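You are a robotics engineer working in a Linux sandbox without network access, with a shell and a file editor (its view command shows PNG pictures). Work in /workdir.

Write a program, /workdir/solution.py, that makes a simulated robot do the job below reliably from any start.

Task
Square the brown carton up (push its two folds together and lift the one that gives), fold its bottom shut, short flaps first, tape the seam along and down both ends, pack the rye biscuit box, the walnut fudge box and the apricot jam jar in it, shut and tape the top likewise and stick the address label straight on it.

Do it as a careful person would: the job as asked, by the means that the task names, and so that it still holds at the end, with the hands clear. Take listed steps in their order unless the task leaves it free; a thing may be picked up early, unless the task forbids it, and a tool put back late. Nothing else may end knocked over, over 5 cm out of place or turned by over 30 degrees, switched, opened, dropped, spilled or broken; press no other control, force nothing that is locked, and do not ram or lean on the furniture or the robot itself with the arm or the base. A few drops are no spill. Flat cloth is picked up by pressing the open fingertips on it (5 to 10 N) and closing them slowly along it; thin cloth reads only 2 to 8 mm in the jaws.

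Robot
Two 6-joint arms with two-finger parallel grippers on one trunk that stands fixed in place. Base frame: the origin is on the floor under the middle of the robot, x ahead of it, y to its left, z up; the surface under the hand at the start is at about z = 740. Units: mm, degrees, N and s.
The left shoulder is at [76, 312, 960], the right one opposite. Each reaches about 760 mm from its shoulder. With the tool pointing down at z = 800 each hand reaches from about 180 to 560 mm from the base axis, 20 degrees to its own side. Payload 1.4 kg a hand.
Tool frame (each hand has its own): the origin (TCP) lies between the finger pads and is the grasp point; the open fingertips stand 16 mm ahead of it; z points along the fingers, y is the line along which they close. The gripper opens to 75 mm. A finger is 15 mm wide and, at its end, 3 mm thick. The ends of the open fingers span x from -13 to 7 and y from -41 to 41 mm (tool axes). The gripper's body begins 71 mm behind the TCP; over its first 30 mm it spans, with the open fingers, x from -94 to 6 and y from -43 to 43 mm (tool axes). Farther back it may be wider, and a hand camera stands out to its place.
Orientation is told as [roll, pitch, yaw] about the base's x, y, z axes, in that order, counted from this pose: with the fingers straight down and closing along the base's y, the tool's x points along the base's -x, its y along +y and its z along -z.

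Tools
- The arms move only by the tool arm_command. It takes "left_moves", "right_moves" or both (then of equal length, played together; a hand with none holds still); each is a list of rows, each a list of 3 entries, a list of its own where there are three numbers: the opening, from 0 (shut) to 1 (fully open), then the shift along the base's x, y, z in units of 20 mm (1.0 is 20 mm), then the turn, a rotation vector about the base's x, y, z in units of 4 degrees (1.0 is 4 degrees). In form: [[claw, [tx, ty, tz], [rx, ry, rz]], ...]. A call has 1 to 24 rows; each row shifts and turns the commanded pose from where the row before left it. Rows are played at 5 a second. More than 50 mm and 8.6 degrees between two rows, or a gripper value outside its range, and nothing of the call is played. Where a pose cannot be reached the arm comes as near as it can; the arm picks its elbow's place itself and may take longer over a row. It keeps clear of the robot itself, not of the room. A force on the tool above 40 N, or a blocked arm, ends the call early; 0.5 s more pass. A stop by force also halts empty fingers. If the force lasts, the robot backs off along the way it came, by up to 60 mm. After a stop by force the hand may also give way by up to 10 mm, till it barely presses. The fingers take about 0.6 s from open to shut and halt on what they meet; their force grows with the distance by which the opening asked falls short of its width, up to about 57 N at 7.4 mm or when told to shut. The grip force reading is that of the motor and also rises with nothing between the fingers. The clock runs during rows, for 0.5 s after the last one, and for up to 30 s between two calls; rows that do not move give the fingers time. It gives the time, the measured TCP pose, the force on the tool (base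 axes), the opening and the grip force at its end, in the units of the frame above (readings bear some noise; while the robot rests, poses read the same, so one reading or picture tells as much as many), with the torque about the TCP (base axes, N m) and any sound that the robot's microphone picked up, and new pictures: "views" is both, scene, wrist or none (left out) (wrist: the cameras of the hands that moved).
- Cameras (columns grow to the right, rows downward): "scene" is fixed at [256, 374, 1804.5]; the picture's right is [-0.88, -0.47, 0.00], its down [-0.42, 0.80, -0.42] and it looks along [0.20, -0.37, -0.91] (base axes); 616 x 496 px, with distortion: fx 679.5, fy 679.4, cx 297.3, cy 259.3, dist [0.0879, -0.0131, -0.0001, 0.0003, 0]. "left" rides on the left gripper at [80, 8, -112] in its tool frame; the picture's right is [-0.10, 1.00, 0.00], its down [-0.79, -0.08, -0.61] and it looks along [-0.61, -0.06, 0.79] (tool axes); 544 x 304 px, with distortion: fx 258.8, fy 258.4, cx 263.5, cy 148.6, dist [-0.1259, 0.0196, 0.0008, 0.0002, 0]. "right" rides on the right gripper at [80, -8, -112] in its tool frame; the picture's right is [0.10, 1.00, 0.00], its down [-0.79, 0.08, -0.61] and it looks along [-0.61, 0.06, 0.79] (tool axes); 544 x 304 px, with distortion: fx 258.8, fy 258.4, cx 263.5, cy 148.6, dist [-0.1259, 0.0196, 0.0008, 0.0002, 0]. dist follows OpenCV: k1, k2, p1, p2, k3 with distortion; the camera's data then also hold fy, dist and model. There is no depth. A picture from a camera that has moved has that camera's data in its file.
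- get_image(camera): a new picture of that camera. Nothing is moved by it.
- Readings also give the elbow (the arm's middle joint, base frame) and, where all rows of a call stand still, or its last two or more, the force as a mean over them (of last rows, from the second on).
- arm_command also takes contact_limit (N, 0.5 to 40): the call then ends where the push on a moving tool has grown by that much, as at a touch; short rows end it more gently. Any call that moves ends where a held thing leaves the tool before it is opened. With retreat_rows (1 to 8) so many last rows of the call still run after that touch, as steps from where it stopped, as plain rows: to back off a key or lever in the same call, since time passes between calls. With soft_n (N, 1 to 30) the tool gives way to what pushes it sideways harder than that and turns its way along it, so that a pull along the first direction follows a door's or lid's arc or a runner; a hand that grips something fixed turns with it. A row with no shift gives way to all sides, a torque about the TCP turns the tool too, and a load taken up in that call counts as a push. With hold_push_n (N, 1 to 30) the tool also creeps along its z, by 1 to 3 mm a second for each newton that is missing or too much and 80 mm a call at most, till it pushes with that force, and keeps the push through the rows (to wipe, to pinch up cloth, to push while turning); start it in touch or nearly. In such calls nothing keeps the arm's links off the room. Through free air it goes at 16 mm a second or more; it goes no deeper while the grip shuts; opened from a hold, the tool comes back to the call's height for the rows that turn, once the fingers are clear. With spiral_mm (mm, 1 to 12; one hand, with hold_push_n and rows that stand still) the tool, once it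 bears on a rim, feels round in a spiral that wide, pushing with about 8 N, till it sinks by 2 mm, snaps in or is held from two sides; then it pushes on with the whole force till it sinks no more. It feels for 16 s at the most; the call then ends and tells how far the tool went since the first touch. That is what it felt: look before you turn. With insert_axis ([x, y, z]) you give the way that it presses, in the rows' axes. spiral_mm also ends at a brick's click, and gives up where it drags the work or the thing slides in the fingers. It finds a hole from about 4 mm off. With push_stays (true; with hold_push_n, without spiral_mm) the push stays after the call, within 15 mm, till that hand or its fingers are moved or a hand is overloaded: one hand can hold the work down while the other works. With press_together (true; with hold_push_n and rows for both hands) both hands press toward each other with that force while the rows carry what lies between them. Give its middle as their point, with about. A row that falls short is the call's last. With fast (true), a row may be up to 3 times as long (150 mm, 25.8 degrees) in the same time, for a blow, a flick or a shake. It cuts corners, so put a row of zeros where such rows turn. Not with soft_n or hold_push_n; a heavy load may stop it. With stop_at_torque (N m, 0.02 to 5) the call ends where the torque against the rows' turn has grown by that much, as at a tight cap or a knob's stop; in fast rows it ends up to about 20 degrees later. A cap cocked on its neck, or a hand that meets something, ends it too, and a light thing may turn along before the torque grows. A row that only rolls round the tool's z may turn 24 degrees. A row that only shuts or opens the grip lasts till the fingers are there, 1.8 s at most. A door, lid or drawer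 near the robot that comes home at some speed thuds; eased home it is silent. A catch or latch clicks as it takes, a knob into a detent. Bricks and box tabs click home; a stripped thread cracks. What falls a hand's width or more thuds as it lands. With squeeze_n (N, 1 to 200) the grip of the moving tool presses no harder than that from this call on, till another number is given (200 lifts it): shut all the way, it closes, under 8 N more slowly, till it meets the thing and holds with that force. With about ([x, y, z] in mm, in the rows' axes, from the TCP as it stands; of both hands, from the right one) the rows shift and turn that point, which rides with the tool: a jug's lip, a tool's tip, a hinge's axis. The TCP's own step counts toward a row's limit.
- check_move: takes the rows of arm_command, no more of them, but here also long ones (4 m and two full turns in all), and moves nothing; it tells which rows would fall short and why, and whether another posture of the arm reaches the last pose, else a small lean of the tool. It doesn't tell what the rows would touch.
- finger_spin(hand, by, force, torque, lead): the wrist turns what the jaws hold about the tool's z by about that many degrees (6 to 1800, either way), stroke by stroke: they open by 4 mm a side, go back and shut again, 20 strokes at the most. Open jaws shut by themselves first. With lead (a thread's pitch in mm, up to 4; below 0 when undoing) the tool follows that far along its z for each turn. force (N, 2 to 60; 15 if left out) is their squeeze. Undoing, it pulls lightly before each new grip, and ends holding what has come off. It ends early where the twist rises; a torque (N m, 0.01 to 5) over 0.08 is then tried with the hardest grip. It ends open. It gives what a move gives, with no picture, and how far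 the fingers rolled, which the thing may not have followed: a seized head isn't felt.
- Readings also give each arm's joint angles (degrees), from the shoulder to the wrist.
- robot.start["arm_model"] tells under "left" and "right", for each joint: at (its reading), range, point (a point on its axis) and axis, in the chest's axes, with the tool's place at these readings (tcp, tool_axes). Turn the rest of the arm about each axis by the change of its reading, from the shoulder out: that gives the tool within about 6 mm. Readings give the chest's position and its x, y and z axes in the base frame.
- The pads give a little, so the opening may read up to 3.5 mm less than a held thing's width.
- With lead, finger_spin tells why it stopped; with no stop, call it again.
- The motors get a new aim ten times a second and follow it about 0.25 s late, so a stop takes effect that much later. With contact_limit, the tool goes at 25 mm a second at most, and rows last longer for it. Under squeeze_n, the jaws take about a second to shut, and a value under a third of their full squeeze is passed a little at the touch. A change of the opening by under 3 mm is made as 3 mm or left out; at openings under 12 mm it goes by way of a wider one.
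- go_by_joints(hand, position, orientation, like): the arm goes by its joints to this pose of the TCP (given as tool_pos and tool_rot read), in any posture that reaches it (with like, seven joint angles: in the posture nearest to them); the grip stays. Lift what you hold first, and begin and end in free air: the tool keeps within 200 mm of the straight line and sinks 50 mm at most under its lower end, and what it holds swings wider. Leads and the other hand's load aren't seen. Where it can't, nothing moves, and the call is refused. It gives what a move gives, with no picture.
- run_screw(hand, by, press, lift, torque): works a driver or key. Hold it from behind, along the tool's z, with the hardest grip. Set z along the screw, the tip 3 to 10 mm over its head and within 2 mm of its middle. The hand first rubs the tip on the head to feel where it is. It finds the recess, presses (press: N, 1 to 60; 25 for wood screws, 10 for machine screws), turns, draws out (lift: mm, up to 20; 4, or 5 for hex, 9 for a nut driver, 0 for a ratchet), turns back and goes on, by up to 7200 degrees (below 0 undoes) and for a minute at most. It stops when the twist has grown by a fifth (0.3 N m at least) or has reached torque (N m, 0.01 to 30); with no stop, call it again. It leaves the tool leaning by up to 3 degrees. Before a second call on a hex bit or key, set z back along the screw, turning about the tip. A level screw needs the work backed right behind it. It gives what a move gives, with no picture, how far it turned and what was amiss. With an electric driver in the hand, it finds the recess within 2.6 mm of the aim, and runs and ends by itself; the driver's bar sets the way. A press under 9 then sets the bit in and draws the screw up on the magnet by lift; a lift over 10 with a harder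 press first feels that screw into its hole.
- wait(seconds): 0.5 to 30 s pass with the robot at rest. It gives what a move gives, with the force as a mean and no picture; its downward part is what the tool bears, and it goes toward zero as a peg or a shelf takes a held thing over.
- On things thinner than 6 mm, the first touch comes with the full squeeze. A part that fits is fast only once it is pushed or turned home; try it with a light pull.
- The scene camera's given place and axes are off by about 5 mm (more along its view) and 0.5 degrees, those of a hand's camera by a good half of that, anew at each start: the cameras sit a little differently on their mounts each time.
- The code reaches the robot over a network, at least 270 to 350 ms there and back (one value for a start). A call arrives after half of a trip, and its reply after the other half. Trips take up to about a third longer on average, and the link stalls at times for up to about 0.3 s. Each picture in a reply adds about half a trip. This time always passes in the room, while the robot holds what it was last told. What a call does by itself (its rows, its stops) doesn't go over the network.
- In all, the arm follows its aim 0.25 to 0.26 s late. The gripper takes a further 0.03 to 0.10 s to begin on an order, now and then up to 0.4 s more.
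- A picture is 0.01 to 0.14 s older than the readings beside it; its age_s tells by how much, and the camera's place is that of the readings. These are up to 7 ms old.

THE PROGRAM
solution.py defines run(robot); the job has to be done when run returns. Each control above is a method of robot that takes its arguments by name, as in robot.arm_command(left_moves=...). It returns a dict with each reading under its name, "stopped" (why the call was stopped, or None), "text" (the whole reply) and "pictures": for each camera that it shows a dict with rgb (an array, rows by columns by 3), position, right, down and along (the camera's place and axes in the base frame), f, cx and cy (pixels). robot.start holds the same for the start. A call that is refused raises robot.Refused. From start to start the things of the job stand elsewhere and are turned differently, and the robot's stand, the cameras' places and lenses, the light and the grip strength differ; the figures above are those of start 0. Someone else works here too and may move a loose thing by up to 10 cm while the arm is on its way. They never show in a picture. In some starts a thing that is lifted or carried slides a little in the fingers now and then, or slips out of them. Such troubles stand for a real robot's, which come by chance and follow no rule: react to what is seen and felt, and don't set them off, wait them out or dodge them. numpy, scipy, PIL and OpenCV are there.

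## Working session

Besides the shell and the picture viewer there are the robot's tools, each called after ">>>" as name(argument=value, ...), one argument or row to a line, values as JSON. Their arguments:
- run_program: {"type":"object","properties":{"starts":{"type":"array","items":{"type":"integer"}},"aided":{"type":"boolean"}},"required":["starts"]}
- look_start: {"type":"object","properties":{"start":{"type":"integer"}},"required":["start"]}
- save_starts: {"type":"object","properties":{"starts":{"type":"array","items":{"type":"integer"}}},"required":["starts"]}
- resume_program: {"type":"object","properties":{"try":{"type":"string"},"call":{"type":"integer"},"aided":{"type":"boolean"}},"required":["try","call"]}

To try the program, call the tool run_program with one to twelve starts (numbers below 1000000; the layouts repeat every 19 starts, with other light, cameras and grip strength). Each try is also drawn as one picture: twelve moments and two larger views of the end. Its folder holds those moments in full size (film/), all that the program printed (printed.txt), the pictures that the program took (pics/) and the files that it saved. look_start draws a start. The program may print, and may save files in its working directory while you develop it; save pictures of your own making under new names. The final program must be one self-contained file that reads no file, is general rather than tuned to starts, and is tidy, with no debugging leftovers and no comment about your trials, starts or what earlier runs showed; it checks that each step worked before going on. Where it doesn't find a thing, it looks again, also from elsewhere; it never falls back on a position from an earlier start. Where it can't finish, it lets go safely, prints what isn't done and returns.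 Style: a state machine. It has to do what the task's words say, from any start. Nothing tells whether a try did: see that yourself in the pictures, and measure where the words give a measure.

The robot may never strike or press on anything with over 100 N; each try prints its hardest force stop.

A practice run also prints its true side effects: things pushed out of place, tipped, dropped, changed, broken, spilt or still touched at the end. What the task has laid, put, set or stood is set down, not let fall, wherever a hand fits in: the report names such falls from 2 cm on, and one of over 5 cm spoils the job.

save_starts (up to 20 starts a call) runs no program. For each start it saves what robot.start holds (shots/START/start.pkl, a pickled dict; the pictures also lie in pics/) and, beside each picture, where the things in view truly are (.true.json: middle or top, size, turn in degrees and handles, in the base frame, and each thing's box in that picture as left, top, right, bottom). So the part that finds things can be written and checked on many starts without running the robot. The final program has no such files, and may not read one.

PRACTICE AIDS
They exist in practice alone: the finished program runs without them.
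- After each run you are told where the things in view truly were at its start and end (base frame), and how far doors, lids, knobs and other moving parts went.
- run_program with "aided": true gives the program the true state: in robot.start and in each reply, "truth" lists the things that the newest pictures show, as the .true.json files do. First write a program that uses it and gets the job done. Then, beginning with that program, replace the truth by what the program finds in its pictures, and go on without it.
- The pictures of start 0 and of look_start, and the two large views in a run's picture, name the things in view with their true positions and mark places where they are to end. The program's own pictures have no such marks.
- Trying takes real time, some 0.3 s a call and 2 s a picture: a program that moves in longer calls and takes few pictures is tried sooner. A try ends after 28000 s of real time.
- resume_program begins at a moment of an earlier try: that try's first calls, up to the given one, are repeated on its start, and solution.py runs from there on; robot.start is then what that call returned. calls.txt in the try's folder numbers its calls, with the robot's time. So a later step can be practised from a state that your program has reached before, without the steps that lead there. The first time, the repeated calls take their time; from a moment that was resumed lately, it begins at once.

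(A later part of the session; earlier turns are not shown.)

```bash
cd /workdir; sed -n 1,400p src/d_job.py
```

```text
# ---------------------------------------------------------------- the job

THINGS = ('flat carton', 'feeder', 'gun', RYE, FUDGE, JAR)
UNKNOWN = [block((400, 0, 780), (600, 1400, 80)), block((700, 0, 900), (300, 900, 400))]
# Where a hand's camera looks from and at, counted from the things on its side, and the roll of its wrist.
VIEWS = (((60, 60, 330), (0, 50, 0), 0), ((-130, 110, 300), (20, 0, 0), 80), ((90, -110, 280), (0, 0, 0), -50),
         ((-60, -100, 300), (0, 40, 0), -90), ((30, 90, 260), (-20, -90, 0), 60), ((110, 20, 250), (-20, -20, 0), 0))
# The heights at which the left and the right fingers meet the folds, try by try.
FOLD_HEIGHTS = ((3.2, 7.6), (3.2, 9), (4.4, 7.6), (3.2, 6.2), (4.4, 9.3), (2.6, 5))
SCOOP_DIPS = (42, 50)
SLIDES = range(0, 151, 30)
# The roller's place along the seam and over it, the gun's lean, and its push along the seam and upward.
TAPE_START = ((-116, -50, 12, 10), (-116, -25, 12, 6, 2), (-116, 0, 12, 5, 2), (-112, 25, 10, 2, 1),
              (-95, 28, 8, 2), (-85, 15, 6, 2, -6), (-50, 14, 5, 2, -8), (-15, 14, 5, 2, -8))
TAPE_END = ((20, 14, 15, 1, -7), (55, 14, 30, 1, -7), (85, 14, 45, 1, -6), (104, 14, 55, 0, -3),
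            (132, -5, 59), (132, -30, 59), (116, -35, 59, -4), (116, -56, 59, -5))
TAPE_CUT = ((117, -56, 48, -3), (118, -55, 38, -3), (120, -54, 30, -3))
# The left hand's way into the carton for each of the goods: along the seam, across it, height, dip and lean.
WAYS_IN = {name: [(s, across * part, z, dip, lean * part) for s, z, dip, part in (
    (-5, 985, 72, 0), (-5, 950, 78, 0), (-8, 900, 80, .3), (-12, 860, 80, .6), (-16, 820, 80, 1), (-16, 780, 80, 1))]
    for name, across, lean in ((RYE, 34, 12), (FUDGE, -30, -12))}
WAYS_IN[JAR] = [(-40, 0, 975, 60), (-42, 0, 930, 60), (-60, 0, 905, 60), (-62, 0, 860, 59), (-62, 0, 820, 55), (-62, 0, 779, 54)]


class Job:
    def __init__(self, robot):
        self.arms = Arms(robot)
        self.world = World(self.arms)
        self.state, self.end, self.tries = 'survey', 'bottom', Counter()
        self.scene = View('scene', robot.start['pictures']['scene'], {})
        self.parks, self.leaflet, self.place, self.settled = {}, None, None, False
        self.gun_home, self.gun_rest, self.packed = None, None, []

    def run(self):
        while self.state != 'done':
            self.step()

    def step(self):
        self.state = getattr(self, self.state)()

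    # ------------------------------------------------------------ moving and looking

    def travel(self, hand, pose, *but, **options):
        self.arms.travel(hand, pose, self.world.blocks(*but), **options)

    def choose_park(self, hand):
        """A place at the side from which the arm hides little from the scene camera."""
        side = SIDE[hand]
        rays = np.array([(x, y, TABLE) for x in range(250, 700, 50) for y in range(-450, 451, 50)]) - self.scene.eye
        parks = [Pose(vec(x, y * side, 955), rot(Z, yaw * side) @ DOWN, 1)
                 for x, y, yaw in ((270, 520, 45), (200, 560, 60), (110, 580, 80), (20, 580, 98))]
        return min(parks, key=lambda park: (self.scene.cast(rays, arm_blocks(hand, park, 10))[0] >= 0).sum())

    def park(self, *hands):
        for hand in hands:
            if norm(self.arms.goal(hand).p - self.parks[hand].p) > 30:
                self.travel(hand, self.parks[hand])

    def viewpoint(self, hand, eye, target, wrist=0, grip=1):
        """A free pose that shows the target from about there, with the wrist rolled about as asked."""
        best, blocks = (-np.inf, None), self.world.blocks()
        for share in (0, .2, .4, .7):
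            poses = [looking(hand, eye + (vec(380, 260 * SIDE[hand], 1050) - eye) * share, target, roll)
                     for roll in range(0, 360, 15)]
            q, spare = map(np.array, zip(*(solve(hand, pose.p, pose.R) for pose in poses)))
            free = (spare > 3) & (self.arms.clearance(hand, q, grip, blocks).min(1) > 25)
            score = np.where(free, -np.abs(q[:, 5] - wrist) - 75 * share, -np.inf)
            if score.max() > best[0]:
                best = (score.max(), poses[score.argmax()]._replace(grip=grip))
        return best[1]

    def view_from(self, hand, eye, target, wrist=0):
        pose = self.viewpoint(hand, eye, target, wrist)
        if pose is not None:
            self.travel(hand, pose)
        return self.world.shoot(hand)

    def look(self, name, spread, views):
        """Finds a thing again that has shifted by about the spread; tells whether its edges show there."""
        world = self.world
        before = world[name]
        world.loosen(name, spread)
        found, count = np.sum([world.observe(view, [name])[name] for view in views], 0)
        if found > .3 * count:
            return True
        world.put(name, before, spread)
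        for first in views:
            if world.locate(first, name, spread):
                found, count = np.sum([world.observe(view, [name])[name] for view in views], 0)
                if found > .3 * count:
                    return True
                world.put(name, before, spread)
        return False

    def shows(self, name, rival, views):
        """What share of a thing's edges is found in the views, with its rival taken to be absent."""
        things = self.world.things
        self.world.forget(rival)
        found, count = np.sum([self.world.observe(view, [name], trial=True)[name] for view in views], 0)
        self.world.things = things
        return found / max(count, 1)

    def shots(self, *cameras):
        return [self.world.shoot(camera) for camera in cameras]

    def look_at_goods(self, names):
        """Looks for these goods again, with the left hand from above and with the scene camera."""
        middle = vec(*np.mean([self.world[name][:2] for name in names], 0), TABLE + 20)
        for eye in ((-70, 40, 270), (40, -60, 300), (-110, 120, 250)):
            views = [self.view_from('left', middle + eye, middle), self.world.shoot('scene')]
            names = [name for name in names if not self.look(name, (12, 12, 8), views)]
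            if not names:
                return
        raise Trouble(f'the {names[0]} is not to be seen')

    def look_at_flat(self, spread):
        if not self.look('flat carton', spread, self.shots('scene', *HANDS)):
            raise Trouble('the flat carton is not to be seen')

    def table_edge(self):
        return self.leaflet[0] - 375

    def rim(self):
        return Rim(self.end, *self.world[self.end][:4])

    # ------------------------------------------------------------ survey

    def search_view(self, view):
        world = self.world
        known = list(world.things)
        if known:
            world.observe(view, known)
        for name in THINGS:
            if name not in known:
                world.locate(view, name, (20, 20, 8))
        world.aim(view)
        if self.leaflet is None:
            self.leaflet = next(iter(search(view, 'leaflet')), None)
        world.fixed = UNKNOWN[1:] if self.leaflet is None else standing(LEAFLET)(*self.leaflet)

    def survey(self):
        """Finds the things, and the errors of the joints and cameras from how the views disagree."""
        world = self.world
        self.parks = {hand: self.choose_park(hand) for hand in HANDS}
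        world.fixed = UNKNOWN
        self.park(*HANDS)
        world.fixed = []
        self.search_view(world.shoot('scene'))
        for hand, away in (('left', vec(0, 170, 0)), ('right', vec(50, -320, 0))):
            middle = vec(*(world['flat carton'][:2] if 'flat carton' in world.things else (400, 80)), TABLE) + away
            mirror, fixed = vec(1, SIDE[hand], 1), world.fixed
            world.fixed = fixed + UNKNOWN[:1]
            views = [self.view_from(hand, middle + mirror * eye, middle + mirror * aim, wrist)
                     for eye, aim, wrist in VIEWS]
            self.park(hand)
            world.fixed = fixed
            world.measure_fingertips(hand, views)
            for view in views:
                self.search_view(view)
        if self.leaflet is None:
            self.search_view(self.view_from('right', vec(330, -80, 1080), vec(650, 30, 820)))
            self.park('right')
        missing = [name for name in THINGS if name not in world.things] + ['leaflet'] * (self.leaflet is None)
        if missing:
            raise Trouble('not found: ' + ', '.join(missing))
        self.arms.offsets = {hand: world[hand] for hand in HANDS}
        return 'make_room'

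    # ------------------------------------------------------------ squaring up and standing up

    def stance(self, steps, alongs=(-10, -25, -38, 5, 20, 35), pitches=(0, 10, 20, 30, 40, -10, -20), leans=(30,)):
        """The most room that the hands can have, where along the folds that is, and how they tilt for it."""
        blocks = self.world.blocks('flat carton', 'lying carton')

        def best_tilt(along, hand):
            return max((room([{hand: step[hand]} for step in steps(along, (tilt, tilt)) if hand in step], blocks, enough=16)
                        - abs(tilt[0]) / 10 + (tilt[1] - 30) * .8, tilt) for tilt in product(pitches, leans))

        plans = []
        for along in alongs:
            spare, tilts = zip(*(best_tilt(along, hand) for hand in HANDS))
            plans.append((min(spare) - abs(along + 5) / 12, along, tilts))
        return max(plans)

    def squeezing_stance(self, place, **options):
        def steps(*stance):
            sleeve = Sleeve(*place, *stance)
            return [sleeve.beside(7, (3, 4)), sleeve.squeezed(9, 28, (3, 8)), sleeve.squeezed(90, 4, (3, 8))]

        return self.stance(steps, **options)

    def sliding_room(self, place, shift):
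        """The room for bending the carton over and for taking its flap, once it is slid to the right by so much."""
        blocks = self.world.blocks('flat carton', 'lying carton') + [PLATFORM]
        at = place + heading(place[2]) * shift
        clear = min(distances(scatter(lying_carton(*at, angle, 0)), blocks).min() for angle in (85, 135))
        if clear < -10:
            return clear - 6
        scoop = max(room([{'right': pose} for pose in scooping(upper_hinge(*at, 89), at[2] + 90, dip)[1::2]], blocks)
                    for dip in SCOOP_DIPS)
        return min(clear - 4, scoop)

    def later_room(self, place):
        return max(self.sliding_room(place, shift) for shift in SLIDES)

    def roomier_place(self, place):
        """Where the flat carton can be drawn to have more room beside its folds, and how much it has there."""
        blocks = self.world.blocks('flat carton')
        outline = np.array([(u, v, 10) for u in np.linspace(-101, 251, 17) for v in np.linspace(-128, 128, 13)])

        def clear(x, y, yaw):
            points = vec(x, y, TABLE) + outline @ rot(Z, yaw).T
            folds = x + min(cos(yaw) * u for u in (-101, 251))
            return min(distances(points, blocks).min(), points[:, 0].min() - 150, folds - self.table_edge() - 50)

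        def merit(goal):
            if min(clear(*at) for at in np.linspace(place, goal, 5)) < min(clear(*place) - 2, 6):
                return -np.inf
            near_flap = goal[0] + 100 * cos(goal[2]) + 145 * sin(goal[2])
            spare, cost = min(10, near_flap - 175), norm((goal - place) / (25, 25, 10))
            if spare - cost > best[0]:
                spare = min(spare, self.squeezing_stance(goal, alongs=(-35, 30), pitches=(0, 25))[0])
            if spare - cost > best[0]:
                spare = min(spare, self.later_room(goal) + 4)
            return spare - cost

        best = (-np.inf, tuple(place))
        best = max((merit(goal), tuple(goal)) for goal in (place, place if self.place is None else self.place))
        for spread, count in ((1, 200), (.4, 60), (.2, 30)):
            for goal in best[1] + self.arms.random.normal(size=(count, 3)) * (50, 35, 14) * spread:
                best = max(best, (merit(goal), tuple(goal)))
        return vec(*best[1]), self.squeezing_stance(best[1])[0]

    def make_room(self):
        """Draws the flat carton to where both hands fit beside its folds."""
        arms, world = self.arms, self.world
        place = world['flat carton']
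        if self.tries['drawn', 'flat'] >= 6 or min(self.squeezing_stance(place)[0], self.later_room(place) + 3) > 2:
            return 'square'
        self.tries['drawn', 'flat'] += 1
        goal, spare = self.roomier_place(place)
        self.place = goal
        if spare < 0 and not self.tries['pushed aside']:
            return 'push_aside'
        if norm(goal - place) < 8:
            return 'square'
        stance = self.stance(lambda *stance: [Sleeve(*at, *stance).pressing(0) for at in (place, goal)])[1:]
        way = [Sleeve(*at, *stance) for at in np.linspace(place, goal, 5)]
        for hand, pose in way[0].pressing(30).items():
            self.travel(hand, pose)
        shifts = {hand: way[-1].on_top(hand) - way[0].on_top(hand) for hand in HANDS}
        press = {hand: -Z * (5 + 9 * norm(shifts[hand]) / max(map(norm, shifts.values()))) for hand in HANDS}
        drag = {hand: press[hand] + .5 * norm(press[hand]) * at_most(shifts[hand] / 10, 1) for hand in HANDS}
        arms.together([way[0].pressing(0), way[0].pressing(0, press)], step=6)
        arms.together([sleeve.pressing(0, drag) for sleeve in way], step=8, swing=3, learn=1)
        arms.trim = {hand: trim * (1, 1, 0) for hand, trim in arms.trim.items()}
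        arms.together([way[-1].pressing(0, drag)], step=8)
        arms.untrim()
        arms.together([way[-1].pressing(0, press), way[-1].pressing(0), way[-1].pressing(90)], step=12)
        world.put('flat carton', goal, 1)
        self.look_at_flat((15, 15, 5))
        return 'make_room'

    def push_aside(self):
        """Pushes the one of the goods that is nearest to the left fold farther off."""
        arms, world = self.arms, self.world
        self.tries['pushed aside'] += 1
        place = world['flat carton']
        fold = Sleeve(*place).origin - heading(place[2]) * 101
        name = min(GOODS, key=lambda name: distances(fold[None], MODELS[name](*world[name]))[0])
        along = np.clip((world[name][:2] - fold[:2]) @ heading(place[2] + 90)[:2], -70, 70)
        sleeve = Sleeve(*place, along, ((0, 4), (0, 0)))
        self.travel('left', sleeve.finger('left', -90, 70))
        arms.move(left=sleeve.finger('left', -90, 17), step=15, learn=.8)
        arms.move(left=[sleeve.finger('left', u, z) for u, z in ((-115, 12), (-195, 12), (-175, 14), (-170, 90))], step=8)
        world.put(name, world[name] - sleeve.u * 50, 1)
        self.look_at_goods(GOODS)
        return 'make_room'

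    def feel_table(self, sleeve):
        """Sets the fingertips on the table beside the folds, and learns its height from that."""
        arms = self.arms
        for hand, pose in sleeve.beside(9, (-14, -14)).items():
            for _ in range(3):
                touched = arms.move(**{hand: pose}, step=1.3, contact_limit=7)
                arms.shift(hand, arms.goal(hand).R[:, 2] * 3, step=1.5, rest=2)
                if not touched or arms.force(hand)[2] > 4:
                    break
            if touched:
                self.world.touch_table(hand)
            arms.shift(hand, Z * 8)
        self.world.settle()
        self.settled = True

    def fold_gives(self, sleeve, heights):
        """Pushes the folds together and lifts the right one; they come nearer if it gives."""
        arms, low = self.arms, (4, 4.5)

        def misses(poses):
            return {hand: poses[hand].aim - arms.pose(hand).p for hand in HANDS}

        def span_after(*steps):
            arms.together([sleeve.squeezed(*step, heights) for step in steps], step=7, swing=3)
            return norm(np.subtract(*(pose.p + pose.R @ vec(-3, 0, 16) for pose in map(arms.pose, HANDS))))

        arms.together([sleeve.beside(8, low)], step=6, learn=1)
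        sleeve.floor += max(arms.force('left')[2] - 5, 0) / 5
        arms.together([sleeve.beside(-3, low), sleeve.squeezed(2, 5, low)], step=3)
        sleeve.felt = {hand: -miss @ sleeve.u for hand, miss in misses(sleeve.squeezed(2, 5, low)).items()}
        gives = False
        if max(map(abs, sleeve.felt.values())) < 14 and sleeve.felt['left'] - sleeve.felt['right'] < 16:
            for _ in range(4):
                arms.together([sleeve.beside(7, heights), sleeve.beside(0, heights)], step=3.5, learn=.8)
                sleeve.floor += max(arms.force('left')[2] - 7, 0) / 7
                if all(abs(miss[2]) < .6 and abs(miss @ sleeve.u) < 1.5
                       for miss in misses(sleeve.beside(0, heights)).values()):
                    break
            if span_after((2, 6)) > 340:
                flat = span_after((3, 16))
                span_after((8, 21), (9, 24))
                gives = span_after((9, 29)) > flat - 25 and 6 < flat - span_after((14, 22), (22, 18), (32, 16)) < 45
        if not gives:
            arms.together([sleeve.squeezed(2, 0, heights), sleeve.beside(7, (5, 10)), sleeve.beside(12, (30, 30))], step=8)
        return gives

    def square(self):
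        """Pushes the folds together and lifts the right one, which gives."""
        arms, world = self.arms, self.world
        before = world['flat carton']
        spare, *stance = self.squeezing_stance(before, leans=(30, 24))
        if spare < -4 and self.tries['drawn', 'flat'] < 6:
            return 'make_room'
        if spare < -12:
            raise Trouble('there is no room beside the folds')
        for hand, pose in Sleeve(*before, *stance).beside(9, (40, 40)).items():
            self.travel(hand, pose)
        self.look_at_flat((3, 3, 1))
        if norm(world['flat carton'] - before) > 10:
            return 'square'
        sleeve = Sleeve(*world['flat carton'], *stance)
        arms.together([sleeve.beside(9, (14, 16))], step=15, learn=.8)
        if not self.settled:
            self.feel_table(sleeve)
        place = world['flat carton']
        sleeve = Sleeve(*place, *stance)
        heights = FOLD_HEIGHTS[self.tries['squeezed'] % len(FOLD_HEIGHTS)]
        self.tries['squeezed'] += 1
        if not self.fold_gives(sleeve, heights):
            self.look_at_flat((14, 14, 5))
            if self.tries['squeezed'] >= 2 * len(FOLD_HEIGHTS):
                raise Trouble('the carton stayed flat')
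            return 'square'
        arms.together([sleeve.squeezed(angle, np.interp(angle, (40, 90), (15, 4)), heights)
                       for angle in range(40, 91, 10)], step=7)
        arms.together([sleeve.squeezed(angle, 0, heights) for angle in range(90, 29, -10)], step=12)
        arms.move(right=[sleeve.finger('right', 250, 85), sleeve.finger('right', 245, 135)], step=15)
        world.put('lying carton', (*place, 40, 0), (4, 4, 2, 10, 1))
        world.loosen('flat carton', (6, 6, 3))
        views = self.shots('scene', *HANDS)
        if self.shows('lying carton', 'flat carton', views) < self.shows('flat carton', 'lying carton', views):
            world.forget('lying carton')
            raise Trouble('the carton stayed flat')
        world.forget('flat carton')
        self.look('lying carton', (1, 1, 1, 1, 1), views)
        return 'overbend'

    def overbend(self):
        """Bends the walls over beyond upright so that they stay up, first sliding the carton off the goods."""
        arms, world = self.arms, self.world
        place, start = world['lying carton'][:3], world['lying carton'][3]

        def plan(shift):
            def steps(*stance):
                sleeve = Sleeve(*place, *stance)
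                return [sleeve.opened(start, 0), sleeve.opened(90, shift), {'right': sleeve.astride(135, shift, 8)}]

            spare, *stance = self.stance(steps, (-30, 0, 30), (0, 15, 30, -15), (30, 18))
            return min(spare, self.sliding_room(place, shift)) - abs(shift - np.clip(place[1] + 60, 0, 150)) / 25, shift, stance

        _, shift, stance = max(map(plan, SLIDES))
        sleeve = Sleeve(*place, *stance)
        out = min(25, 152 - 150 * cos(start))
        arms.move(left=sleeve.finger('left', -110, 10), right=sleeve.astride(start, 0, -35, out), step=15, learn=.8)
        arms.move(right=sleeve.astride(start, 0, 10, out), step=8)
        arms.together([sleeve.opened(angle, 0) for angle in np.linspace(start, 90, 9)], step=8)
        arms.move(right=sleeve.astride(90, 0, 9), step=5)
        if arms.pose('right').p[2] - arms.goal('right').p[2] < 3:
            arms.move(right=[sleeve.astride(angle, 0) for angle in np.linspace(90, start, 6)] + [sleeve.astride(start, 0, -60)], step=12)
            raise Trouble('the fold slipped from the fingers')
        arms.together([sleeve.opened(90, 0), sleeve.opened(90, shift)], step=10)
        arms.move(right=[sleeve.astride(100, shift), sleeve.astride(100, shift, 8)], step=6)
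        place = place + sleeve.u * shift
        world.put('lying carton', (*place, 100, 0), 1)
        arms.move(left=[sleeve.finger('left', shift - 145, 28), sleeve.finger('left', shift - 175, 90)], step=15)
        self.park('left')
        arms.move(right=[sleeve.astride(angle, shift, 8) for angle in range(100, 136, 5)], step=8)
        arms.wait(8)
        arms.move(right=[sleeve.astride(angle, shift, press) for angle, press in (
```

```bash
cd /workdir; sed -n 400,780p src/d_job.py; cat dev/harness.py
```

```text
        arms.move(right=[sleeve.astride(angle, shift, press) for angle, press in (
            (135, 0), (125, -3), (115, -6), (105, -10), (95, -18), (85, -35), (85, -60))], step=9)
        world.put('lying carton', (*place, 89, 0), 1)
        return 'stand_up'

    def work_steps(self, rim):
        """The poses at which folding and taping that end come nearest to limits: without the gun, and with it."""
        folding = [rim.spreading(40, 64, 4), rim.folding_near(0, 24), rim.folding_far(0, 12), rim.folding_far(90),
                   {'left': rim.on_creased(94), 'right': rim.fork(-8, 0, 10)}, {'left': rim.pinch_left(-8, .6, 50)},
                   {'left': rim.pinch_left(42), 'right': rim.on_right(-12, 25)},
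                   {'left': rim.pinch_left(70), 'right': rim.on_right(90, force=13)}]
        if rim.end == 'top':
            folding += [{'left': rim.inside(*way[0])} for way in WAYS_IN.values()]
        taping = [{'left': rim.holding(2, 18), 'right': rim.taping(-130, -50, 12)}]
        taping += [{'left': rim.holding_aside(3, 14), 'right': rim.taping(*step)}
                   for step in TAPE_END[2::2] + TAPE_END[-1:] + TAPE_CUT[-1:]]
        return folding, taping

    def choose_place(self, end):
        """Where on the table the carton leaves the arms the most room with that end up."""
        blocks = self.world.blocks('lying carton', 'bottom', 'top')

        def spare(place):
            rim = Rim(end, *place)
            feet = np.array([rim.at(s, o, 760 - RIM[end]) for s in (-105, -50, 0, 50, 105) for o in (-80, 0, 80)])
            least = min(distances(feet, blocks).min() - 6, rim.at(60, -45, 0)[0] - self.table_edge())
            if least > -5:
                folding, taping = self.work_steps(rim)
                least = min(least, room(taping, blocks, gun_balls()))
                least = min(least, room(folding, blocks) + 5)
            return least - norm((vec(*place) - (430, 25, 149)) / (20, 20, 2))

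        place = max(product((410, 435, 460), (-10, 15, 40), (144, 150, 156)), key=spare)
        for by in ((12, 15, 3), (6, 8, 1.5)):
            place = max([place] + [place + sign * step for step in np.diag(by) for sign in (1, -1)], key=spare)
        return vec(*place)

    def stand_up(self):
        """Takes the carton by its upper bottom flap and stands it on its top flaps."""
        arms, world = self.arms, self.world
        x, y, yaw, _, _ = world['lying carton']
        middle = vec(x, y, 820)
        views = [self.view_from('right', middle + rot(Z, yaw + 90) @ vec(-190, -130, 220), middle)]
        if not self.look('lying carton', (12, 12, 5, 12, 3), self.shots('scene') + views):
            raise Trouble('the carton is not to be seen')
        x, y, yaw, angle, _ = world['lying carton']
        if angle < 66:
            raise Trouble('the walls sank back')
        azimuth = yaw + 90
        hinge = upper_hinge(x, y, yaw, angle)
        blocks = world.blocks('lying carton')
        self.place = self.choose_place('bottom')
        rim = Rim('bottom', *self.place)
        dip = max(SCOOP_DIPS, key=lambda dip: room(
            [{'right': pose} for pose in scooping(hinge, azimuth, dip)], blocks, enough=10) - dip / 10)
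        last = max((78, 70, 62, 54), key=lambda last: min(slack('right', rim.tipped(95, last)), 6) + last / 20)
        way = scooping(hinge, azimuth, dip)
        self.travel('right', way[0])
        arms.move(right=way[1:], step=10)
        arms.move(right=[way[-1]._replace(grip=grip) for grip in (.5, .25, 0, 0, 0)])
        if not 1 < arms.gap('right') < 8:
            raise Trouble('the flap is not in the fingers')
        lifted = flap_pinch(hinge + heading(azimuth) * 10 + Z * 25, azimuth, dip)
        arms.move(right=[lifted, rim.tipped(55, last, 12)], step=15, swing=4, learn=.7)
        world.forget('lying carton')
        arms.move(right=[rim.tipped(tilt, last, lift) for tilt, lift in (
            (55, 4), (65, 3), (75, 2), (85, -1), (90, -7))], step=8, learn=0)
        arms.jaws('right', .6)
        arms.shift('right', -arms.goal('right').R[:, 2] * 55, step=15)
        world.put('bottom', (*self.place, angle - 90, 0, 0, (90 - last) * .4 - 4, 0), 1)
        return 'place_carton'

    def view_carton(self, spread):
        """Looks at the upright carton from the scene camera and with both hands."""
        rim = self.rim()
        target = rim.at(0, 0, -10)
        views = [self.view_from('right', rim.at(-40, -260, 170), target),
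                 self.view_from('left', rim.at(230, 170, 170), target)]
        if not self.look(self.end, spread, self.shots('scene') + views):
            raise Trouble('the carton is not to be seen')

    def place_carton(self):
        """Draws the carton by its left flap to the place that was chosen."""
        arms, world = self.arms, self.world
        self.view_carton((14, 14, 5, 4, 3, 3, 8, 3))
        state = world[self.end]
        off = state[:3] - self.place
        if norm(off[:2]) < 10 and abs(off[2]) < 2.5 or self.tries['drawn', self.end] >= 3:
            return 'turn_gun' if self.gun_home is None else 'spread'
        self.tries['drawn', self.end] += 1
        rim, goal = self.rim(), Rim(self.end, *self.place, state[3])
        self.travel('left', rim.pinch_top(state[6], .6, 65))
        arms.move(left=rim.pinch_top(state[6], .6), step=10, learn=.7)
        arms.move(left=rim.pinch_top(state[6]), rest=3)
        arms.move(left=goal.pinch_top(0), step=8, swing=2.5, learn=1)
        arms.move(left=goal.pinch_top(0))
        arms.jaws('left', .5)
        arms.move(left=goal.pinch_top(0, .5, 65), step=15)
        world.put(self.end, (*self.place, *state[3:6], min(state[6], 3), state[7]), 1)
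        return 'place_carton'

    # ------------------------------------------------------------ folding

    def set_flaps(self, *angles):
        self.world.put(self.end, (*self.world[self.end][:4], *angles), 1)

    def spread(self):
        """Bends the long flaps outward, so that the short ones pass between them."""
        arms, rim = self.arms, self.rim()
        near, far, left, right = self.world[self.end][4:]
        out = -12 - FLAP * sin(max(left, right, 0))
        for hand, pose in rim.spreading(out, 125).items():
            self.travel(hand, pose)
        arms.together([rim.spreading(out, 78)], step=12, learn=.7)
        arms.together([rim.spreading(*step) for step in ((0, 75), (20, 72, 3.5), (40, 64, 4), (-5, 75), (-5, 125))], step=8)
        self.set_flaps(near, far, -8, -8)
        return 'pack' if self.end == 'top' else 'fold_short'

    def fold_short(self):
        """Creases the near flap, folds the far one, lays the near one down and leaves the right hand on both."""
        arms = self.arms
        self.view_carton((8, 8, 6, 6, 3, 3, 5, 5))
        rim = self.rim()
        left, right = self.world[self.end][6:]
        for hand, pose in rim.folding_near(0, 24).items():
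            self.travel(hand, pose)
        arms.together([rim.folding_near(0, 2)], step=6, learn=.7)
        for angles in ((6, 14), (24, 34), (46, 58), (76, 94)):
            arms.together([rim.folding_near(angle) for angle in angles], step=8, learn=.5)
        arms.untrim()
        arms.move(left=[rim.on_near(angle, effort=ramp(angle, 50, 95)) for angle in (75, 55, 40)]
                  + [rim.behind_near(16, 30), rim.behind_near(12)], step=12, learn=.7)
        arms.move(right=rim.on_far(0, 60, 0, 27), step=12, learn=.7)
        arms.together([rim.folding_far(0, 8), rim.folding_far(0, 2)], step=4, learn=.6)
        for angles in ((6, 14), (24, 34), (46, 58), (76, 92)):
            arms.together([rim.folding_far(angle) for angle in angles], step=8, learn=.3)
        arms.untrim()
        arms.move(left=[rim.behind_near(12), rim.behind_near(12, 35), rim.on_creased(45, 6)],
                  right=rim.folding_far(92)['right'], step=12, learn=.7)
        arms.move(left=[rim.on_creased(angle) for angle in (55, 70, 85, 94)], step=8)
        arms.move(right=[rim.on_far(90, 63, -32, 0, grip) for grip in (.6, .7, .8, .9, 1)], step=6, learn=.6)
        arms.move(right=[rim.fork(-4, 12, 6), rim.fork(-8, 0, 10)], step=6)
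        arms.move(left=rim.on_creased(80, 30), step=8)
        self.set_flaps(95, 95, left, right)
        return 'fold_long'

    def look_at_carton(self, spread):
        if not self.look(self.end, spread, self.shots('scene', *HANDS)):
            raise Trouble('the carton is not to be seen')
        return self.rim()

    def fold_long(self):
        """Bends the left flap over the short ones, folds the right one, and leaves the left hand on both."""
        arms, rim = self.arms, self.rim()
        arms.move(left=[Pose(rim.at(150, 40, 70), None, .6), rim.pinch_left(-8, .6, 60)], step=20, learn=.6)
        rim = self.look_at_carton((7, 7, 4, 3, 6, 6, 3, 3))
        left = self.world[self.end][6]
        arms.move(left=[rim.pinch_left(left, .6, back, 0) for back in (40, 0)], step=10, learn=.6)
        arms.move(left=[Pose(None, None, grip) for grip in (.3, 0, 0, 0)])
        if not 1 < arms.gap('left') < 8:
            raise Trouble('the left flap is not in the fingers')
        for angles in ((0, 10, 20), (30, 40, 48)):
            arms.move(left=[rim.pinch_left(angle) for angle in angles], step=8, swing=4, learn=.6)
        arms.move(right=[rim.fork(40), Pose(rim.at(0, -70, 115), rim.from_right(55)),
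                         Pose(rim.at(25, -150, 110), rim.on_right(60).R, 0), rim.on_right(-12, 25)], step=20, learn=.6)
        arms.untrim('left')
        arms.move(left=rim.pinch_left(42), right=rim.on_right(-8), step=6, learn=.6)
        for angles in ((0, 12), (25, 40), (55, 70), (88,)):
            arms.together([rim.folding_right(angle) for angle in angles], step=8, learn=.4)
        arms.untrim()
        arms.move(right=rim.on_right(90, force=13), step=6)
        arms.move(left=[rim.pinch_left(angle) for angle in (50, 60, 70, 70, 55, 40)], step=8, swing=4)
        arms.jaws('left', .3)
        arms.move(left=[rim.pinch_left(40, .3, 40), Pose(rim.at(135, 50, 95), rim.holding(0).R, .8)], step=20, learn=.6)
        self.set_flaps(85, 85, 35, 90)
        rim = self.look_at_carton((6, 6, 3, 3, 3, 3, 8, 2))
        arms.move(left=[rim.holding(z, 0, o) for z, o in ((80, 28), (52, 20))], step=12, learn=.7)
        arms.move(left=[rim.holding(*step) for step in ((42, 1, 11), (30, 4, 4), (16, 7, 0), (2, 18, 0))], step=6)
        arms.move(right=[rim.on_right(90, 5), rim.on_right(85, 70)], step=12)
        self.set_flaps(90, 90, 89, 89)
        return 'fetch_gun'

    # ------------------------------------------------------------ taping

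    def look_at_gun(self):
        middle = vec(*self.world['gun'][:2], TABLE + 30)
        for eye in ((-30, 20, 290), (-110, -60, 260), (40, 90, 280)):
            if self.look('gun', (12, 12, 8), [self.view_from('right', middle + eye, middle), self.world.shoot('scene')]):
                return self.world['gun']
        raise Trouble('the tape gun is not to be seen')

    def gun_room(self, places):
        """The room that the gun and the hand that turns it have at these places, and the hand's best pitch."""
        blocks = self.world.blocks('gun')
        middles = np.array([roller + GUN_BALLS[:, :3] @ axes.T for roller, axes in map(lying_gun, places)])
        clear = (distances(middles, blocks + [PLATFORM]) - GUN_BALLS[:, 3]).min(1)
        spare, pitch = max((room([{'right': gun_pinch(place, pitch, lift, .7)} for place in places[::3] for lift in (0, 70)],
                                 blocks, enough=12) - abs(pitch) / 10, pitch) for pitch in (0, 15, 30, -15))
        return min(spare, clear[1:].min() + 4), pitch

    def choose_rest(self, home):
        """Where the gun is to lie between its uses, turned so that the hand can take it as taping needs."""
        blocks = self.world.blocks('gun')

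        def merit(place):
            held = [{'right': gun_grip(*lying_gun(place, lift), .7)} for lift in (0, 120)]
            spare = min(room(held, blocks, enough=12), place[0] - self.table_edge() - 30)
            if spare > -5:
                spare = min(spare, self.gun_room(gun_turning(home, place))[0])
            return spare - norm((place - home) / (25, 25, 25))

        best = max((home * (1, 1, 0) + step for step in product((-60, -20, 30), (-70, -20, 20), (45, 65, 85))), key=merit)
        return max([best] + [best + sign * step for step in np.diag((20., 20, 10)) for sign in (1, -1)], key=merit)

    def grip_gun(self, pose_at):
        """Comes down on the handle and takes it with the hardest grip."""
        arms = self.arms
        self.travel('right', pose_at(75))
        arms.move(right=pose_at(40), step=15, learn=.8)
        if arms.move(right=pose_at(0), step=5, contact_limit=14):
            raise Trouble('the fingers came down on the tape gun')
        arms.move(right=pose_at(0), learn=.8)
        arms.move(right=[pose_at(0)._replace(grip=grip) for grip in (.5, .3, 0, 0, 0)], squeeze_n=200)
        if not 15 < arms.gap('right') < 30:
            raise Trouble('the handle of the tape gun is not in the fingers')

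    def lay_gun(self, place):
        """Turns the gun on the table into that place."""
        arms, start = self.arms, self.world['gun']
        way = gun_turning(start, place)
        pitch = self.gun_room(way)[1]
        self.grip_gun(lambda lift: gun_pinch(start, pitch, lift, .7))
        arms.move(right=[gun_pinch(at, pitch, 18) for at in way], step=10, swing=5, learn=.5)
        arms.move(right=gun_pinch(place, pitch, 2), step=5)
        arms.jaws('right', .7)
        self.world.put('gun', place, 1)
        arms.move(right=gun_pinch(place, pitch, 80, .7), step=15)

    def turn_gun(self):
        place = self.look_at_gun()
        if self.gun_home is None:
            self.gun_home, self.gun_rest = place, self.choose_rest(place)
        self.lay_gun(self.gun_rest)
        return 'spread'

    def fetch_gun(self):
        arms = self.arms
        self.gun_rest = place = self.look_at_gun()
        self.grip_gun(lambda lift: gun_grip(*lying_gun(place, lift), .7))
        self.world.forget('gun')
        arms.load['right'] = gun_balls()
        arms.move(right=gun_grip(*lying_gun(place, 150)), step=15)
        return 'tape'

    def tape(self):
        """Runs the tape up the far wall, along the seam and down the near wall, and cuts it there."""
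        arms, rim = self.arms, self.rim()

        def along(steps, **options):
            arms.move(right=[rim.taping(*step) for step in steps], **options)

        self.travel('right', rim.taping(-140, 40, 12))
        along([(-134, -10, 12)], step=12, learn=.9)
        along([(-128, -50, 12)], step=8, learn=.7)
        arms.heard = ''
        along(TAPE_START[:1], step=4, rest=2)
        along(TAPE_START[1:2], step=3)
        along(TAPE_START[2:], step=8)
        if 'rip' not in arms.heard:
            raise Trouble('the tape did not unroll')
        arms.untrim('left')
        arms.move(left=[rim.holding(30), Pose(rim.holding(80).p + rim.way(35, 30, 0)), rim.holding_aside(45)], step=15, learn=.8)
        arms.move(left=[rim.holding_aside(8), rim.holding_aside(3, 14)], step=6)
        along(TAPE_END, step=8, swing=5)
        arms.heard = ''
        along(TAPE_CUT, step=6, swing=4)
        along([(145, -45, 30), (155, 60, 20)], step=15)
        arms.shift('left', rim.way(0, 40, 70), step=15)
        if 'snap' not in arms.heard:
            raise Trouble('the tape was not cut')
        return 'put_gun_down'

    def put_gun_down(self):
        arms, place = self.arms, self.gun_rest
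        self.park('left')
        self.travel('right', gun_grip(*lying_gun(place, 110)))
        arms.move(right=gun_grip(*lying_gun(place, 25)), step=15, learn=.8)
        arms.move(right=gun_grip(*lying_gun(place, -2)), step=5, rest=1)
        arms.untrim('right')
        arms.move(right=gun_grip(*lying_gun(place)))
        arms.jaws('right', .7)
        arms.load['right'] = ()
        self.world.put('gun', place, 1)
        arms.move(right=gun_grip(*lying_gun(place, 90), .7), step=15)
        return 'check_seam'

    def check_seam(self):
        self.view_carton((8, 8, 3, 3, 1, 1, 8, 8))
        if min(self.world[self.end][6:]) < 78:
            raise Trouble('the flaps sprang open again')
        return 'turn_over' if self.end == 'bottom' else 'take_label'

    # ------------------------------------------------------------ turning over and packing

    def swing_over(self, start, end, height):
        """Lifts the carton between two fingertips off its middle, so that it swings a quarter turn, and sets it down.

        start and end are each a rim, the fingertips' place along its seam and their height.
        """
        arms, (rim, s, z), (goal, end_s, end_z) = self.arms, start, end
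        arms.together([rim.between(s, z, 22)], step=15, learn=.9)
        arms.together([rim.between(s, z), rim.between(s, z, 0, 18)], step=5, rest=1)
        arms.together([rim.between(s, height, 0, 18, .45)], step=6, rest=2)
        arms.together([goal.between(end_s + 30, height, 0, 18, .45)], step=10)
        arms.together([goal.between(end_s, end_z, 0, 18)], step=6)
        arms.together([goal.between(end_s, end_z), goal.between(end_s, end_z, 25)], step=8)

    def turn_over(self):
        arms, world, rim = self.arms, self.world, self.rim()
        self.place = self.choose_place('top')
        blocks = world.blocks('bottom')

        def merit(shift):
            goal = Rim('top', *(self.place + shift))
            clear = distances(scatter(MODELS['top'](*(self.place + shift), 0, 0, 0, 0, 0)), blocks).min()
            return min(room([goal.between(8, 843, 25), goal.between(-29, 886, 25)], blocks, enough=15), clear - 20) - norm(shift) / 8

        shift = max(product((0, -20, -40), (0, 20, 40, 60, -20), (0,)), key=merit)
        goal = Rim('top', *(self.place + shift))
        for hand, pose in rim.between(45, 940, 40).items():
            self.travel(hand, pose)
        self.swing_over((rim, 45, 860), (goal, -29, 886), 945)
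        self.swing_over((goal, 8, 843), (goal, 0, 838), 900)
        arms.together([goal.between(0, 960, 40)], step=20)
        world.forget('bottom')
        self.end = 'top'
        world.put('top', (*(self.place + shift), rim.skew, 0, 0, 0, 0), 1)
        return 'place_carton'

    def pack(self):
        """Puts the next of the goods into the carton."""
        arms, world = self.arms, self.world
        if len(self.packed) == len(GOODS):
            return 'fold_short'
        name = list(GOODS)[len(self.packed)]
        self.park('right')
        self.look_at_goods([name])
        place, blocks = world[name], world.blocks(name)
        azimuth = max(range(-90, 91, 15) if name == JAR else wrap(place[2] + vec(0, 180)), key=lambda azimuth: room(
            [{'left': goods_grip(name, place, azimuth, lift)} for lift in (0, 80)], blocks, enough=15) - abs(azimuth + 10) / 30)
        self.travel('left', goods_grip(name, place, azimuth, 80))
        if not self.look(name, (4, 4, 3), self.shots('left', 'scene')) or norm((world[name] - place)[:2]) > 15:
            raise Trouble(f'the {name} is not where it was')
        azimuth += (world[name][2] - place[2]) * (name != JAR)
        place = world[name]
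        arms.move(left=goods_grip(name, place, azimuth, 45), step=15, learn=.8)
        if arms.move(left=goods_grip(name, place, azimuth), step=5, contact_limit=10):
            raise Trouble(f'the fingers came down on the {name}')
        arms.jaws('left', 0, squeeze_n=30)
        arms.move(left=goods_grip(name, place, azimuth, 90, 0), step=15)
        if abs(arms.gap('left') - GOODS[name][1] + 2) > 7:
            raise Trouble(f'the {name} is not in the fingers')
        hand = goods_grip(name, place, azimuth)
        arms.load['left'] = [(*((vec(*place[:2], TABLE + 20) + heading(azimuth) * along - hand.p) @ hand.R), 34)
                             for along in ((0,) if name == JAR else (-35, 0, 35))]
        world.forget(name)
        way = [self.rim().inside(*step) for step in WAYS_IN[name]]
        self.travel('left', way[0], step=25)
        arms.move(left=way[:-1], step=12, learn=.7)
        arms.move(left=way[-1], step=6)
        arms.jaws('left', (arms.gap('left') + 10) / OPENING)
        arms.load['left'] = ()
        arms.move(left=way[::-1], step=15)
        self.packed.append(name)
        return 'pack'

    def take_label(self):
        return 'done'
"""development only: runs src/* with truth logging, a watchdog and saved states"""
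import sys,os,signal,pickle,time,types,json,traceback,glob,numpy as np
np.set_printoptions(precision=1,suppress=True,linewidth=220)
FILES=('a_arms.py','b_eyes.py','c_poses.py','d_job.py')
def load(folder=None):
    m=types.ModuleType('prog'); sys.modules['prog']=m
    src=''.join(open('/workdir/src/'+f).read() for f in FILES); f=os.path.abspath('prog.py') if folder else '/workdir/v/prog.py'; open(f,'w').write(src)
    exec(compile(src,f,'exec'),m.__dict__); return m
def I(v): return '('+','.join('-' if np.isnan(x) else str(int(round(x))) for x in v)+')'
class Spy:
    def __init__(s,r): s.r=r; s.start=r.start; s.Refused=r.Refused; s.n=0; s.T={}; s.fresh=set(); s.last=r.start; s.log=[]; s.take(r.start)
    def take(s,x):
        if 'left_tool_pos' in x: s.last=x
        if x.get('truth'):
            for t in x['truth']: s.T[t['name'].replace('brown carton ','')]=t
            s.fresh={t['name'].replace('brown carton ','') for t in x['truth']}
        return x
    def __getattr__(s,k):
        f=getattr(s.r,k)
        def g(**kw):
            if s.n>3000: raise SystemExit
            x=f(**kw); s.n+=1
            odd=[l for l in x['text'].split('\n') if l and not l.startswith(('time_s','left_','right_','chest','stops so far')) and 'joints allow' not in l and not l.startswith('heard: rip') and 'as much as was asked' not in l]
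            if k!='get_image' and odd: print(f'   [{s.n}]',[l[:110] for l in odd])
            return s.take(x)
        return g
def watchdog(t):
    def boom(*a): traceback.print_stack(a[1]); print('WATCHDOG'); sys.stdout.flush(); os._exit(1)
    try: signal.signal(signal.SIGVTALRM,boom); signal.setitimer(signal.ITIMER_VIRTUAL,t)
    except Exception as e: print('no watchdog',e)
NAMES={'flat carton':'brown carton','gun':'red tape gun','feeder':'label feeder'}
def true_state(P,T,fresh,name):
    """what the world's state of that name should be"""
    nan=np.nan; now=lambda k:T[k]['now'] if k in fresh else nan
    if name in P.RIM:
        F=[f'{x} {name} flap' for x in (('left','right','back','front') if name=='bottom' else ('right','left','back','front'))]
        ang=[T[k]['now'] for k in ('left wall','right wall') if k in fresh]+[180-T[k]['now'] for k in ('back wall',) if k in fresh]
        if 'brown carton' not in fresh: return np.full(8,nan)
        c=T['brown carton']; sk=(ang[0]-90 if ang else 0)*(1 if name=='bottom' else -1); seam=(c['yaw']+180)%360 if name=='bottom' else c['yaw']%360
        m=np.array(c['centre'])+P.seam_axes(seam)@[P.sin(sk),P.cos(sk),0]*76
        return np.array([*m[:2],seam,sk if ang else nan,*map(now,F)])
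    k='brown carton' if 'carton' in name else NAMES.get(name,name)
    if k not in T: return np.full(5 if name=='lying carton' else 3,nan)
    o=[*T[k]['centre'][:2],T[k]['yaw']]
    return np.array(o+[now('right wall'),now('back bottom flap')] if name=='lying carton' else o)
def key(x): return '%.1f_%.0f_%.0f'%(x['time_s'],x['left_tool_pos'][0],x['right_tool_pos'][1])
class Dev:
    """a job with the truth printed beside what it believes"""
    def __init__(s,robot,resume=None,cpu=900,spy=()):
        watchdog(cpu); s.P=P=load('.'); s.r=r=Spy(robot); s.t0=time.time(); s.views=[]
        if robot.start['time_s']>0:
            num=lambda f:np.array([float(v) for v in f.split('_')[-3:]]); me=num(key(robot.start))
            hits=[f for f in sorted(glob.glob('/workdir/runs/*/state_*_*_*.pkl')) if (np.abs(num(f[:-4])-me)<(1.2,2.1,2.1)).all()]
            if not hits:
                for f in sorted(glob.glob('/workdir/runs/110*/state_*.pkl')):
                    if key(pickle.load(open(f,'rb'))['job'].arms.reply)==key(robot.start): hits=[f]; break
            hits.sort(key=lambda f:(f.split('/')[-2],os.path.getmtime(f)))
            d=pickle.load(open(hits[-1],'rb')); s.j=j=d['job']; r.n=d['n']; r.T=d['T']; j.arms.robot=r
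            new=P.Job(types.SimpleNamespace(start=dict(robot.start,pictures={'scene':s.pack(j.scene)[1]})))
            for old,fresh in ((j,new),(j.arms,new.arms),(j.world,new.world)):
                for k,v in vars(fresh).items(): vars(old).setdefault(k,v)
        else: s.j=j=P.Job(r)
        look,shoot,observe=P.Job.look,P.World.shoot,P.World.observe; s.seen=[]
        def looked(j,name,spread,views,*a,**k):
            s.seen=[]; before=j.world[name]; ok=look(j,name,spread,views,*a,**k); t=true_state(P,r.T,s.fresh,name); e=j.world[name]-t
            if len(t)==3: e[2]=P.wrap(e[2],180)*(name!=P.JAR)
            print(f' [{r.n}] look {name[:7]} {"ok" if ok else "NO"} true{I(t)} err{I(e)}',*s.seen[:6]); s.fresh=set(); s.views.append((r.n,name,spread,before,j.world[name],t,[s.pack(v) for v in views])); return ok
        def shot(w,c): v=shoot(w,c); s.fresh|=r.fresh; return v
        def observed(w,v,names,trial=False,**k):
            o=observe(w,v,names,trial,**k)
            if not trial: s.seen.append(v.camera[0]+'%d/%d'%o[names[0]])
            return o
        play=P.Arms.play; log=open('log.txt','w')
        def played(a,tracks,**k):
            try: return play(a,tracks,**k)
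            finally:
                M,o=(j.rim().axes,j.rim().middle) if j.end in j.world.things else (np.eye(3),0)
                log.write(f'{r.n} {j.state[:9]} t{a.reply["time_s"]:.0f}'+''.join(f' |{h[0]} {I((a.pose(h).p-o)@M)} e{I((a.pose(h).p-a.goal(h).p)@M)} F{I(a.force(h)@M)} g{a.gap(h):.0f}' for h in tracks)+' '+' '.join(l[7:] for l in a.reply['text'].split('\n') if l.startswith('heard')).replace('rip, ','')+(s.peek() if j.state in spy else '')+'\n'); log.flush()
        P.Arms.play=played
        shows=P.Job.shows
        def showed(j,name,*a): o=shows(j,name,*a); print('  shows',name,round(o,2)); return o
        P.Job.shows=showed
        s.fresh=set(); P.Job.look,P.World.shoot,P.World.observe=looked,shot,observed
    @staticmethod
    def pack(v): return (v.camera,dict(position=v.told.p,right=v.told.R[:,0],down=v.told.R[:,1],along=v.told.R[:,2],f=v.K[0,0],fy=v.K[1,1],cx=v.K[0,2],cy=v.K[1,2],dist=v.dist,rgb=v.rgb),{h:tuple(x) for h,x in v.readings.items()})
    def peek(s):
        j,P,r=s.j,s.P,s.r; r.get_image(camera='scene'); o=' ##'; T=r.T; A=j.arms
        if j.end not in j.world.things: return ''
        t=true_state(P,T,r.fresh,j.end); k=j.rim()
        if not np.isnan(t[0]): s.rim=P.Rim(j.end,*t[:3]); o+=' box'+I(np.r_[(s.rim.middle-k.middle)@k.axes[:,:2],t[2]-k.seam,t[3:]])
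        k=getattr(s,'rim',k)
        if j.state=='turn_over' and 'inside' in r.fresh: c=np.array(T['brown carton']['centre']); u=(T['inside']['top']-c)@k.axes; o=f' ## swing {P.atan2(u[0],-u[2]):.0f} side {u[1]:.0f} at{I((c-k.middle*(1,1,0))@k.axes)}'
        if A.load['right'] and 'red tape gun' in r.fresh:
            g=T['red tape gun']; h=A.pose('right'); g0=P.gun_grip(np.zeros(3),np.eye(3)); Rg=h.R@g0.R.T; mine=h.p-Rg@g0.p; c=np.array(g['centre'])
            Rg=P.turn(np.degrees(np.cross(P.unit(Rg@[-94,-17,0]),P.unit(g['handles'][0]-c))))@Rg; ro=c+Rg@P.ROLLER
            o+=' roller'+I((ro-k.middle)@k.axes)+' off'+I((ro-mine)@Rg)
        return o
    def keep(s):
        a=s.j.arms; reply=a.reply; a.robot=None; a.reply={k:v for k,v in reply.items() if k not in('pictures','truth')}
        try: pickle.dump(dict(job=s.j,n=s.r.n,T=s.r.T),open(f'state_{s.r.n}_{key(s.r.last)}.pkl','wb'))
        finally: a.robot=s.r; a.reply=reply
    def tell(s,tag='',name=None):
        """the true state from a new scene picture"""
        j=s.j; P=s.P; r=s.r; r.get_image(camera='scene'); name=name or [k for k in j.world.things if k in P.RIM or 'carton' in k][0]
        o=f' [{r.n}] {tag} true{I(true_state(P,r.T,r.fresh,name))}'
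        if name in P.RIM:
            k=j.rim(); o+=''.join(f' {h[0]}{I((j.arms.pose(h).p-k.middle)@k.axes)}F{I(j.arms.force(h)@k.axes)}' for h in P.HANDS)
        print(o)
    def run(s,until=(),most=60):
        j=s.j; P=s.P
        try:
            for _ in range(most):
                if j.state=='done' or j.state in until or (j.state,j.end) in until: break
                st=j.state; j.step(); s.keep()
                if st=='survey': print(' survey',*[k[:2]+I(j.world[k]-true_state(P,s.r.T,(),k))[:-1].rsplit(',',1)[0]+')' for k in j.world.things])
                print(f'== {s.r.n} {j.state} {j.end[:3]} ({time.time()-s.t0:.0f}s)')
        except P.Trouble as e: print('TROUBLE',j.state,repr(e)[:200],traceback.extract_tb(e.__traceback__)[-3:][0].line[:70]); s.tell()
        finally: pickle.dump(s.views,open('views.pkl','wb'))
```

>>> resume_program(
  try="110_start7",
  call=122,
  aided=true,
)

```text
start 7: the program ran to its end; ended at 450 s after 82 calls; force stops 0; side effects: parcel front bottom is still touched; picture: runs/117_start7/film.png
truly, at the start (base frame, mm): brown carton middle [359.0, 25.0, 742.0], turned -90.0 degrees; rye biscuit box middle [400.0, 240.0, 760.0], turned -90.0 degrees; brown carton inside top [312.0, 25.0, 818.0], turned -90.0 degrees; walnut fudge box middle [305.0, 212.0, 758.0], turned -80.0 degrees; apricot jam jar middle [495.0, 230.0, 765.0], turned -90.0 degrees; address label middle [485.0, -320.0, 815.0], turned -90.0 degrees; brown carton back wall middle [359.0, -125.0, 751.0], turned to 178.0 degrees (shut 90.0, open 0.0); brown carton back bottom flap middle [268.0, -125.0, 751.0], turned to 0.0 degrees (shut 90.0, open 0.0); brown carton back top flap middle [451.0, -125.0, 751.0], turned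 to 0.0 degrees (shut 90.0, open 0.0); brown carton front bottom flap middle [268.0, 25.0, 742.0], turned to 0.0 degrees (shut 90.0, open 0.0); brown carton left wall middle [359.0, 50.0, 748.0], turned to 2.0 degrees (shut 90.0, open 0.0); brown carton left bottom flap middle [272.0, 50.0, 748.0], turned to 0.0 degrees (shut 90.0, open 0.0); brown carton left top flap middle [447.0, 50.0, 748.0], turned to 0.0 degrees (shut 90.0, open 0.0); brown carton front top flap middle [451.0, 25.0, 742.0], turned to 0.0 degrees (shut 90.0, open 0.0); label feeder middle [515.0, -320.0, 777.0], turned -90.0 degrees; red tape gun middle [386.0, -455.0, 769.0], turned 0.0 degrees
truly, at the end (base frame, mm): brown carton middle [410.0, -70.0, 869.0], turned -32.0 degrees; rye biscuit box middle [400.0, 240.0, 760.0], turned -90.0 degrees; brown carton inside top [451.0, -6.0, 916.0], turned -32.0 degrees; walnut fudge box middle [305.0, 212.0, 758.0], turned -80.0 degrees; apricot jam jar middle [495.0, 230.0, 765.0], turned -90.0 degrees; address label middle [485.0, -320.0, 815.0], turned -90.0 degrees; brown carton front bottom flap middle [430.0, -38.0, 922.0], turned to 90.3 degrees (shut 90.0, open 0.0); brown carton left bottom flap middle [395.0, 32.0, 918.0], turned to 90.0 degrees (shut 90.0, open 0.0); brown carton right bottom flap middle [501.0, -39.0, 918.0], turned to 90.0 degrees (shut 90.0, open 0.0); brown carton back bottom flap middle [476.0, 45.0, 954.0], turned to 32.8 degrees (shut 90.0, open 0.0); brown carton left wall middle [362.0, 51.0, 869.0], turned to 92.4 degrees (shut 90.0, open 0.0); brown carton back wall middle [487.0, 63.0, 869.0], turned to 87.6 degrees (shut 90.0, open 0.0); brown carton right wall middle [534.0, -58.0, 869.0], turned to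 92.4 degrees (shut 90.0, open 0.0); brown carton front top flap middle [412.0, -68.0, 778.0], turned to 4.7 degrees (shut 90.0, open 0.0); brown carton left top flap middle [363.0, 51.0, 781.0], turned to 1.0 degrees (shut 90.0, open 0.0); brown carton back top flap middle [486.0, 62.0, 778.0], turned to 2.1 degrees (shut 90.0, open 0.0)
truly, parts that move: brown carton back wall turns from 90 (shut) to 0 (open) degrees: 178 at the start, 87.6 to 178 on the way, 87.6 at the end; brown carton back bottom flap turns from 90 (shut) to 0 (open) degrees: 0 at the start, -7 to 47.4 on the way, 32.8 at the end; brown carton back top flap turns from 90 (shut) to 0 (open) degrees: 0 at the start, 0 to 2.1 on the way, 2.1 at the end; brown carton front bottom flap turns from 90 (shut) to 0 (open) degrees: 0 at the start, -9.5 to 90.3 on the way, 90.3 at the end; brown carton left wall turns from 90 (shut) to 0 (open) degrees: 2 at the start, 2 to 92.4 on the way, 92.4 at the end; brown carton left bottom flap turns from 90 (shut) to 0 (open) degrees: 0 at the start, -1.3 to 114.7 on the way, 90 at the end; brown carton left top flap turns from 90 (shut) to 0 (open) degrees: 0 at the start, 0 to 1.1 on the way, 1 at the end; brown carton front top flap turns from 90 (shut) to 0 (open) degrees: 0 at the start, 0 to 9 on the way, 4.7 at the end
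 [129] look bottom ok true(443,10,151,0,-1,0,-7,-10) err(-5,2,0,0,-1,1,0,1) s167/339 r72/160 l129/268
== 167 fold_long bot (45s)
 [172] look bottom ok true(435,-9,144,1,101,101,-7,-9) err(-4,4,2,-2,-1,-3,1,2) s61/159 l56/147 r0/53
 [203] look bottom NO true(448,-4,148,2,90,90,33,90) err(-17,0,-2,-3,-5,-5,2,0) s40/108 l97/211 r0/218 s38/106 s43/108 l95/211
TROUBLE fold_long Trouble('the carton is not to be seen') self.state = getattr(self, self.state)()
 [204]  true(448,-4,148,2,90,90,33,90) l(135,51,92)F(-2,0,2) r(3,-24,17)F(1,-2,17)
```

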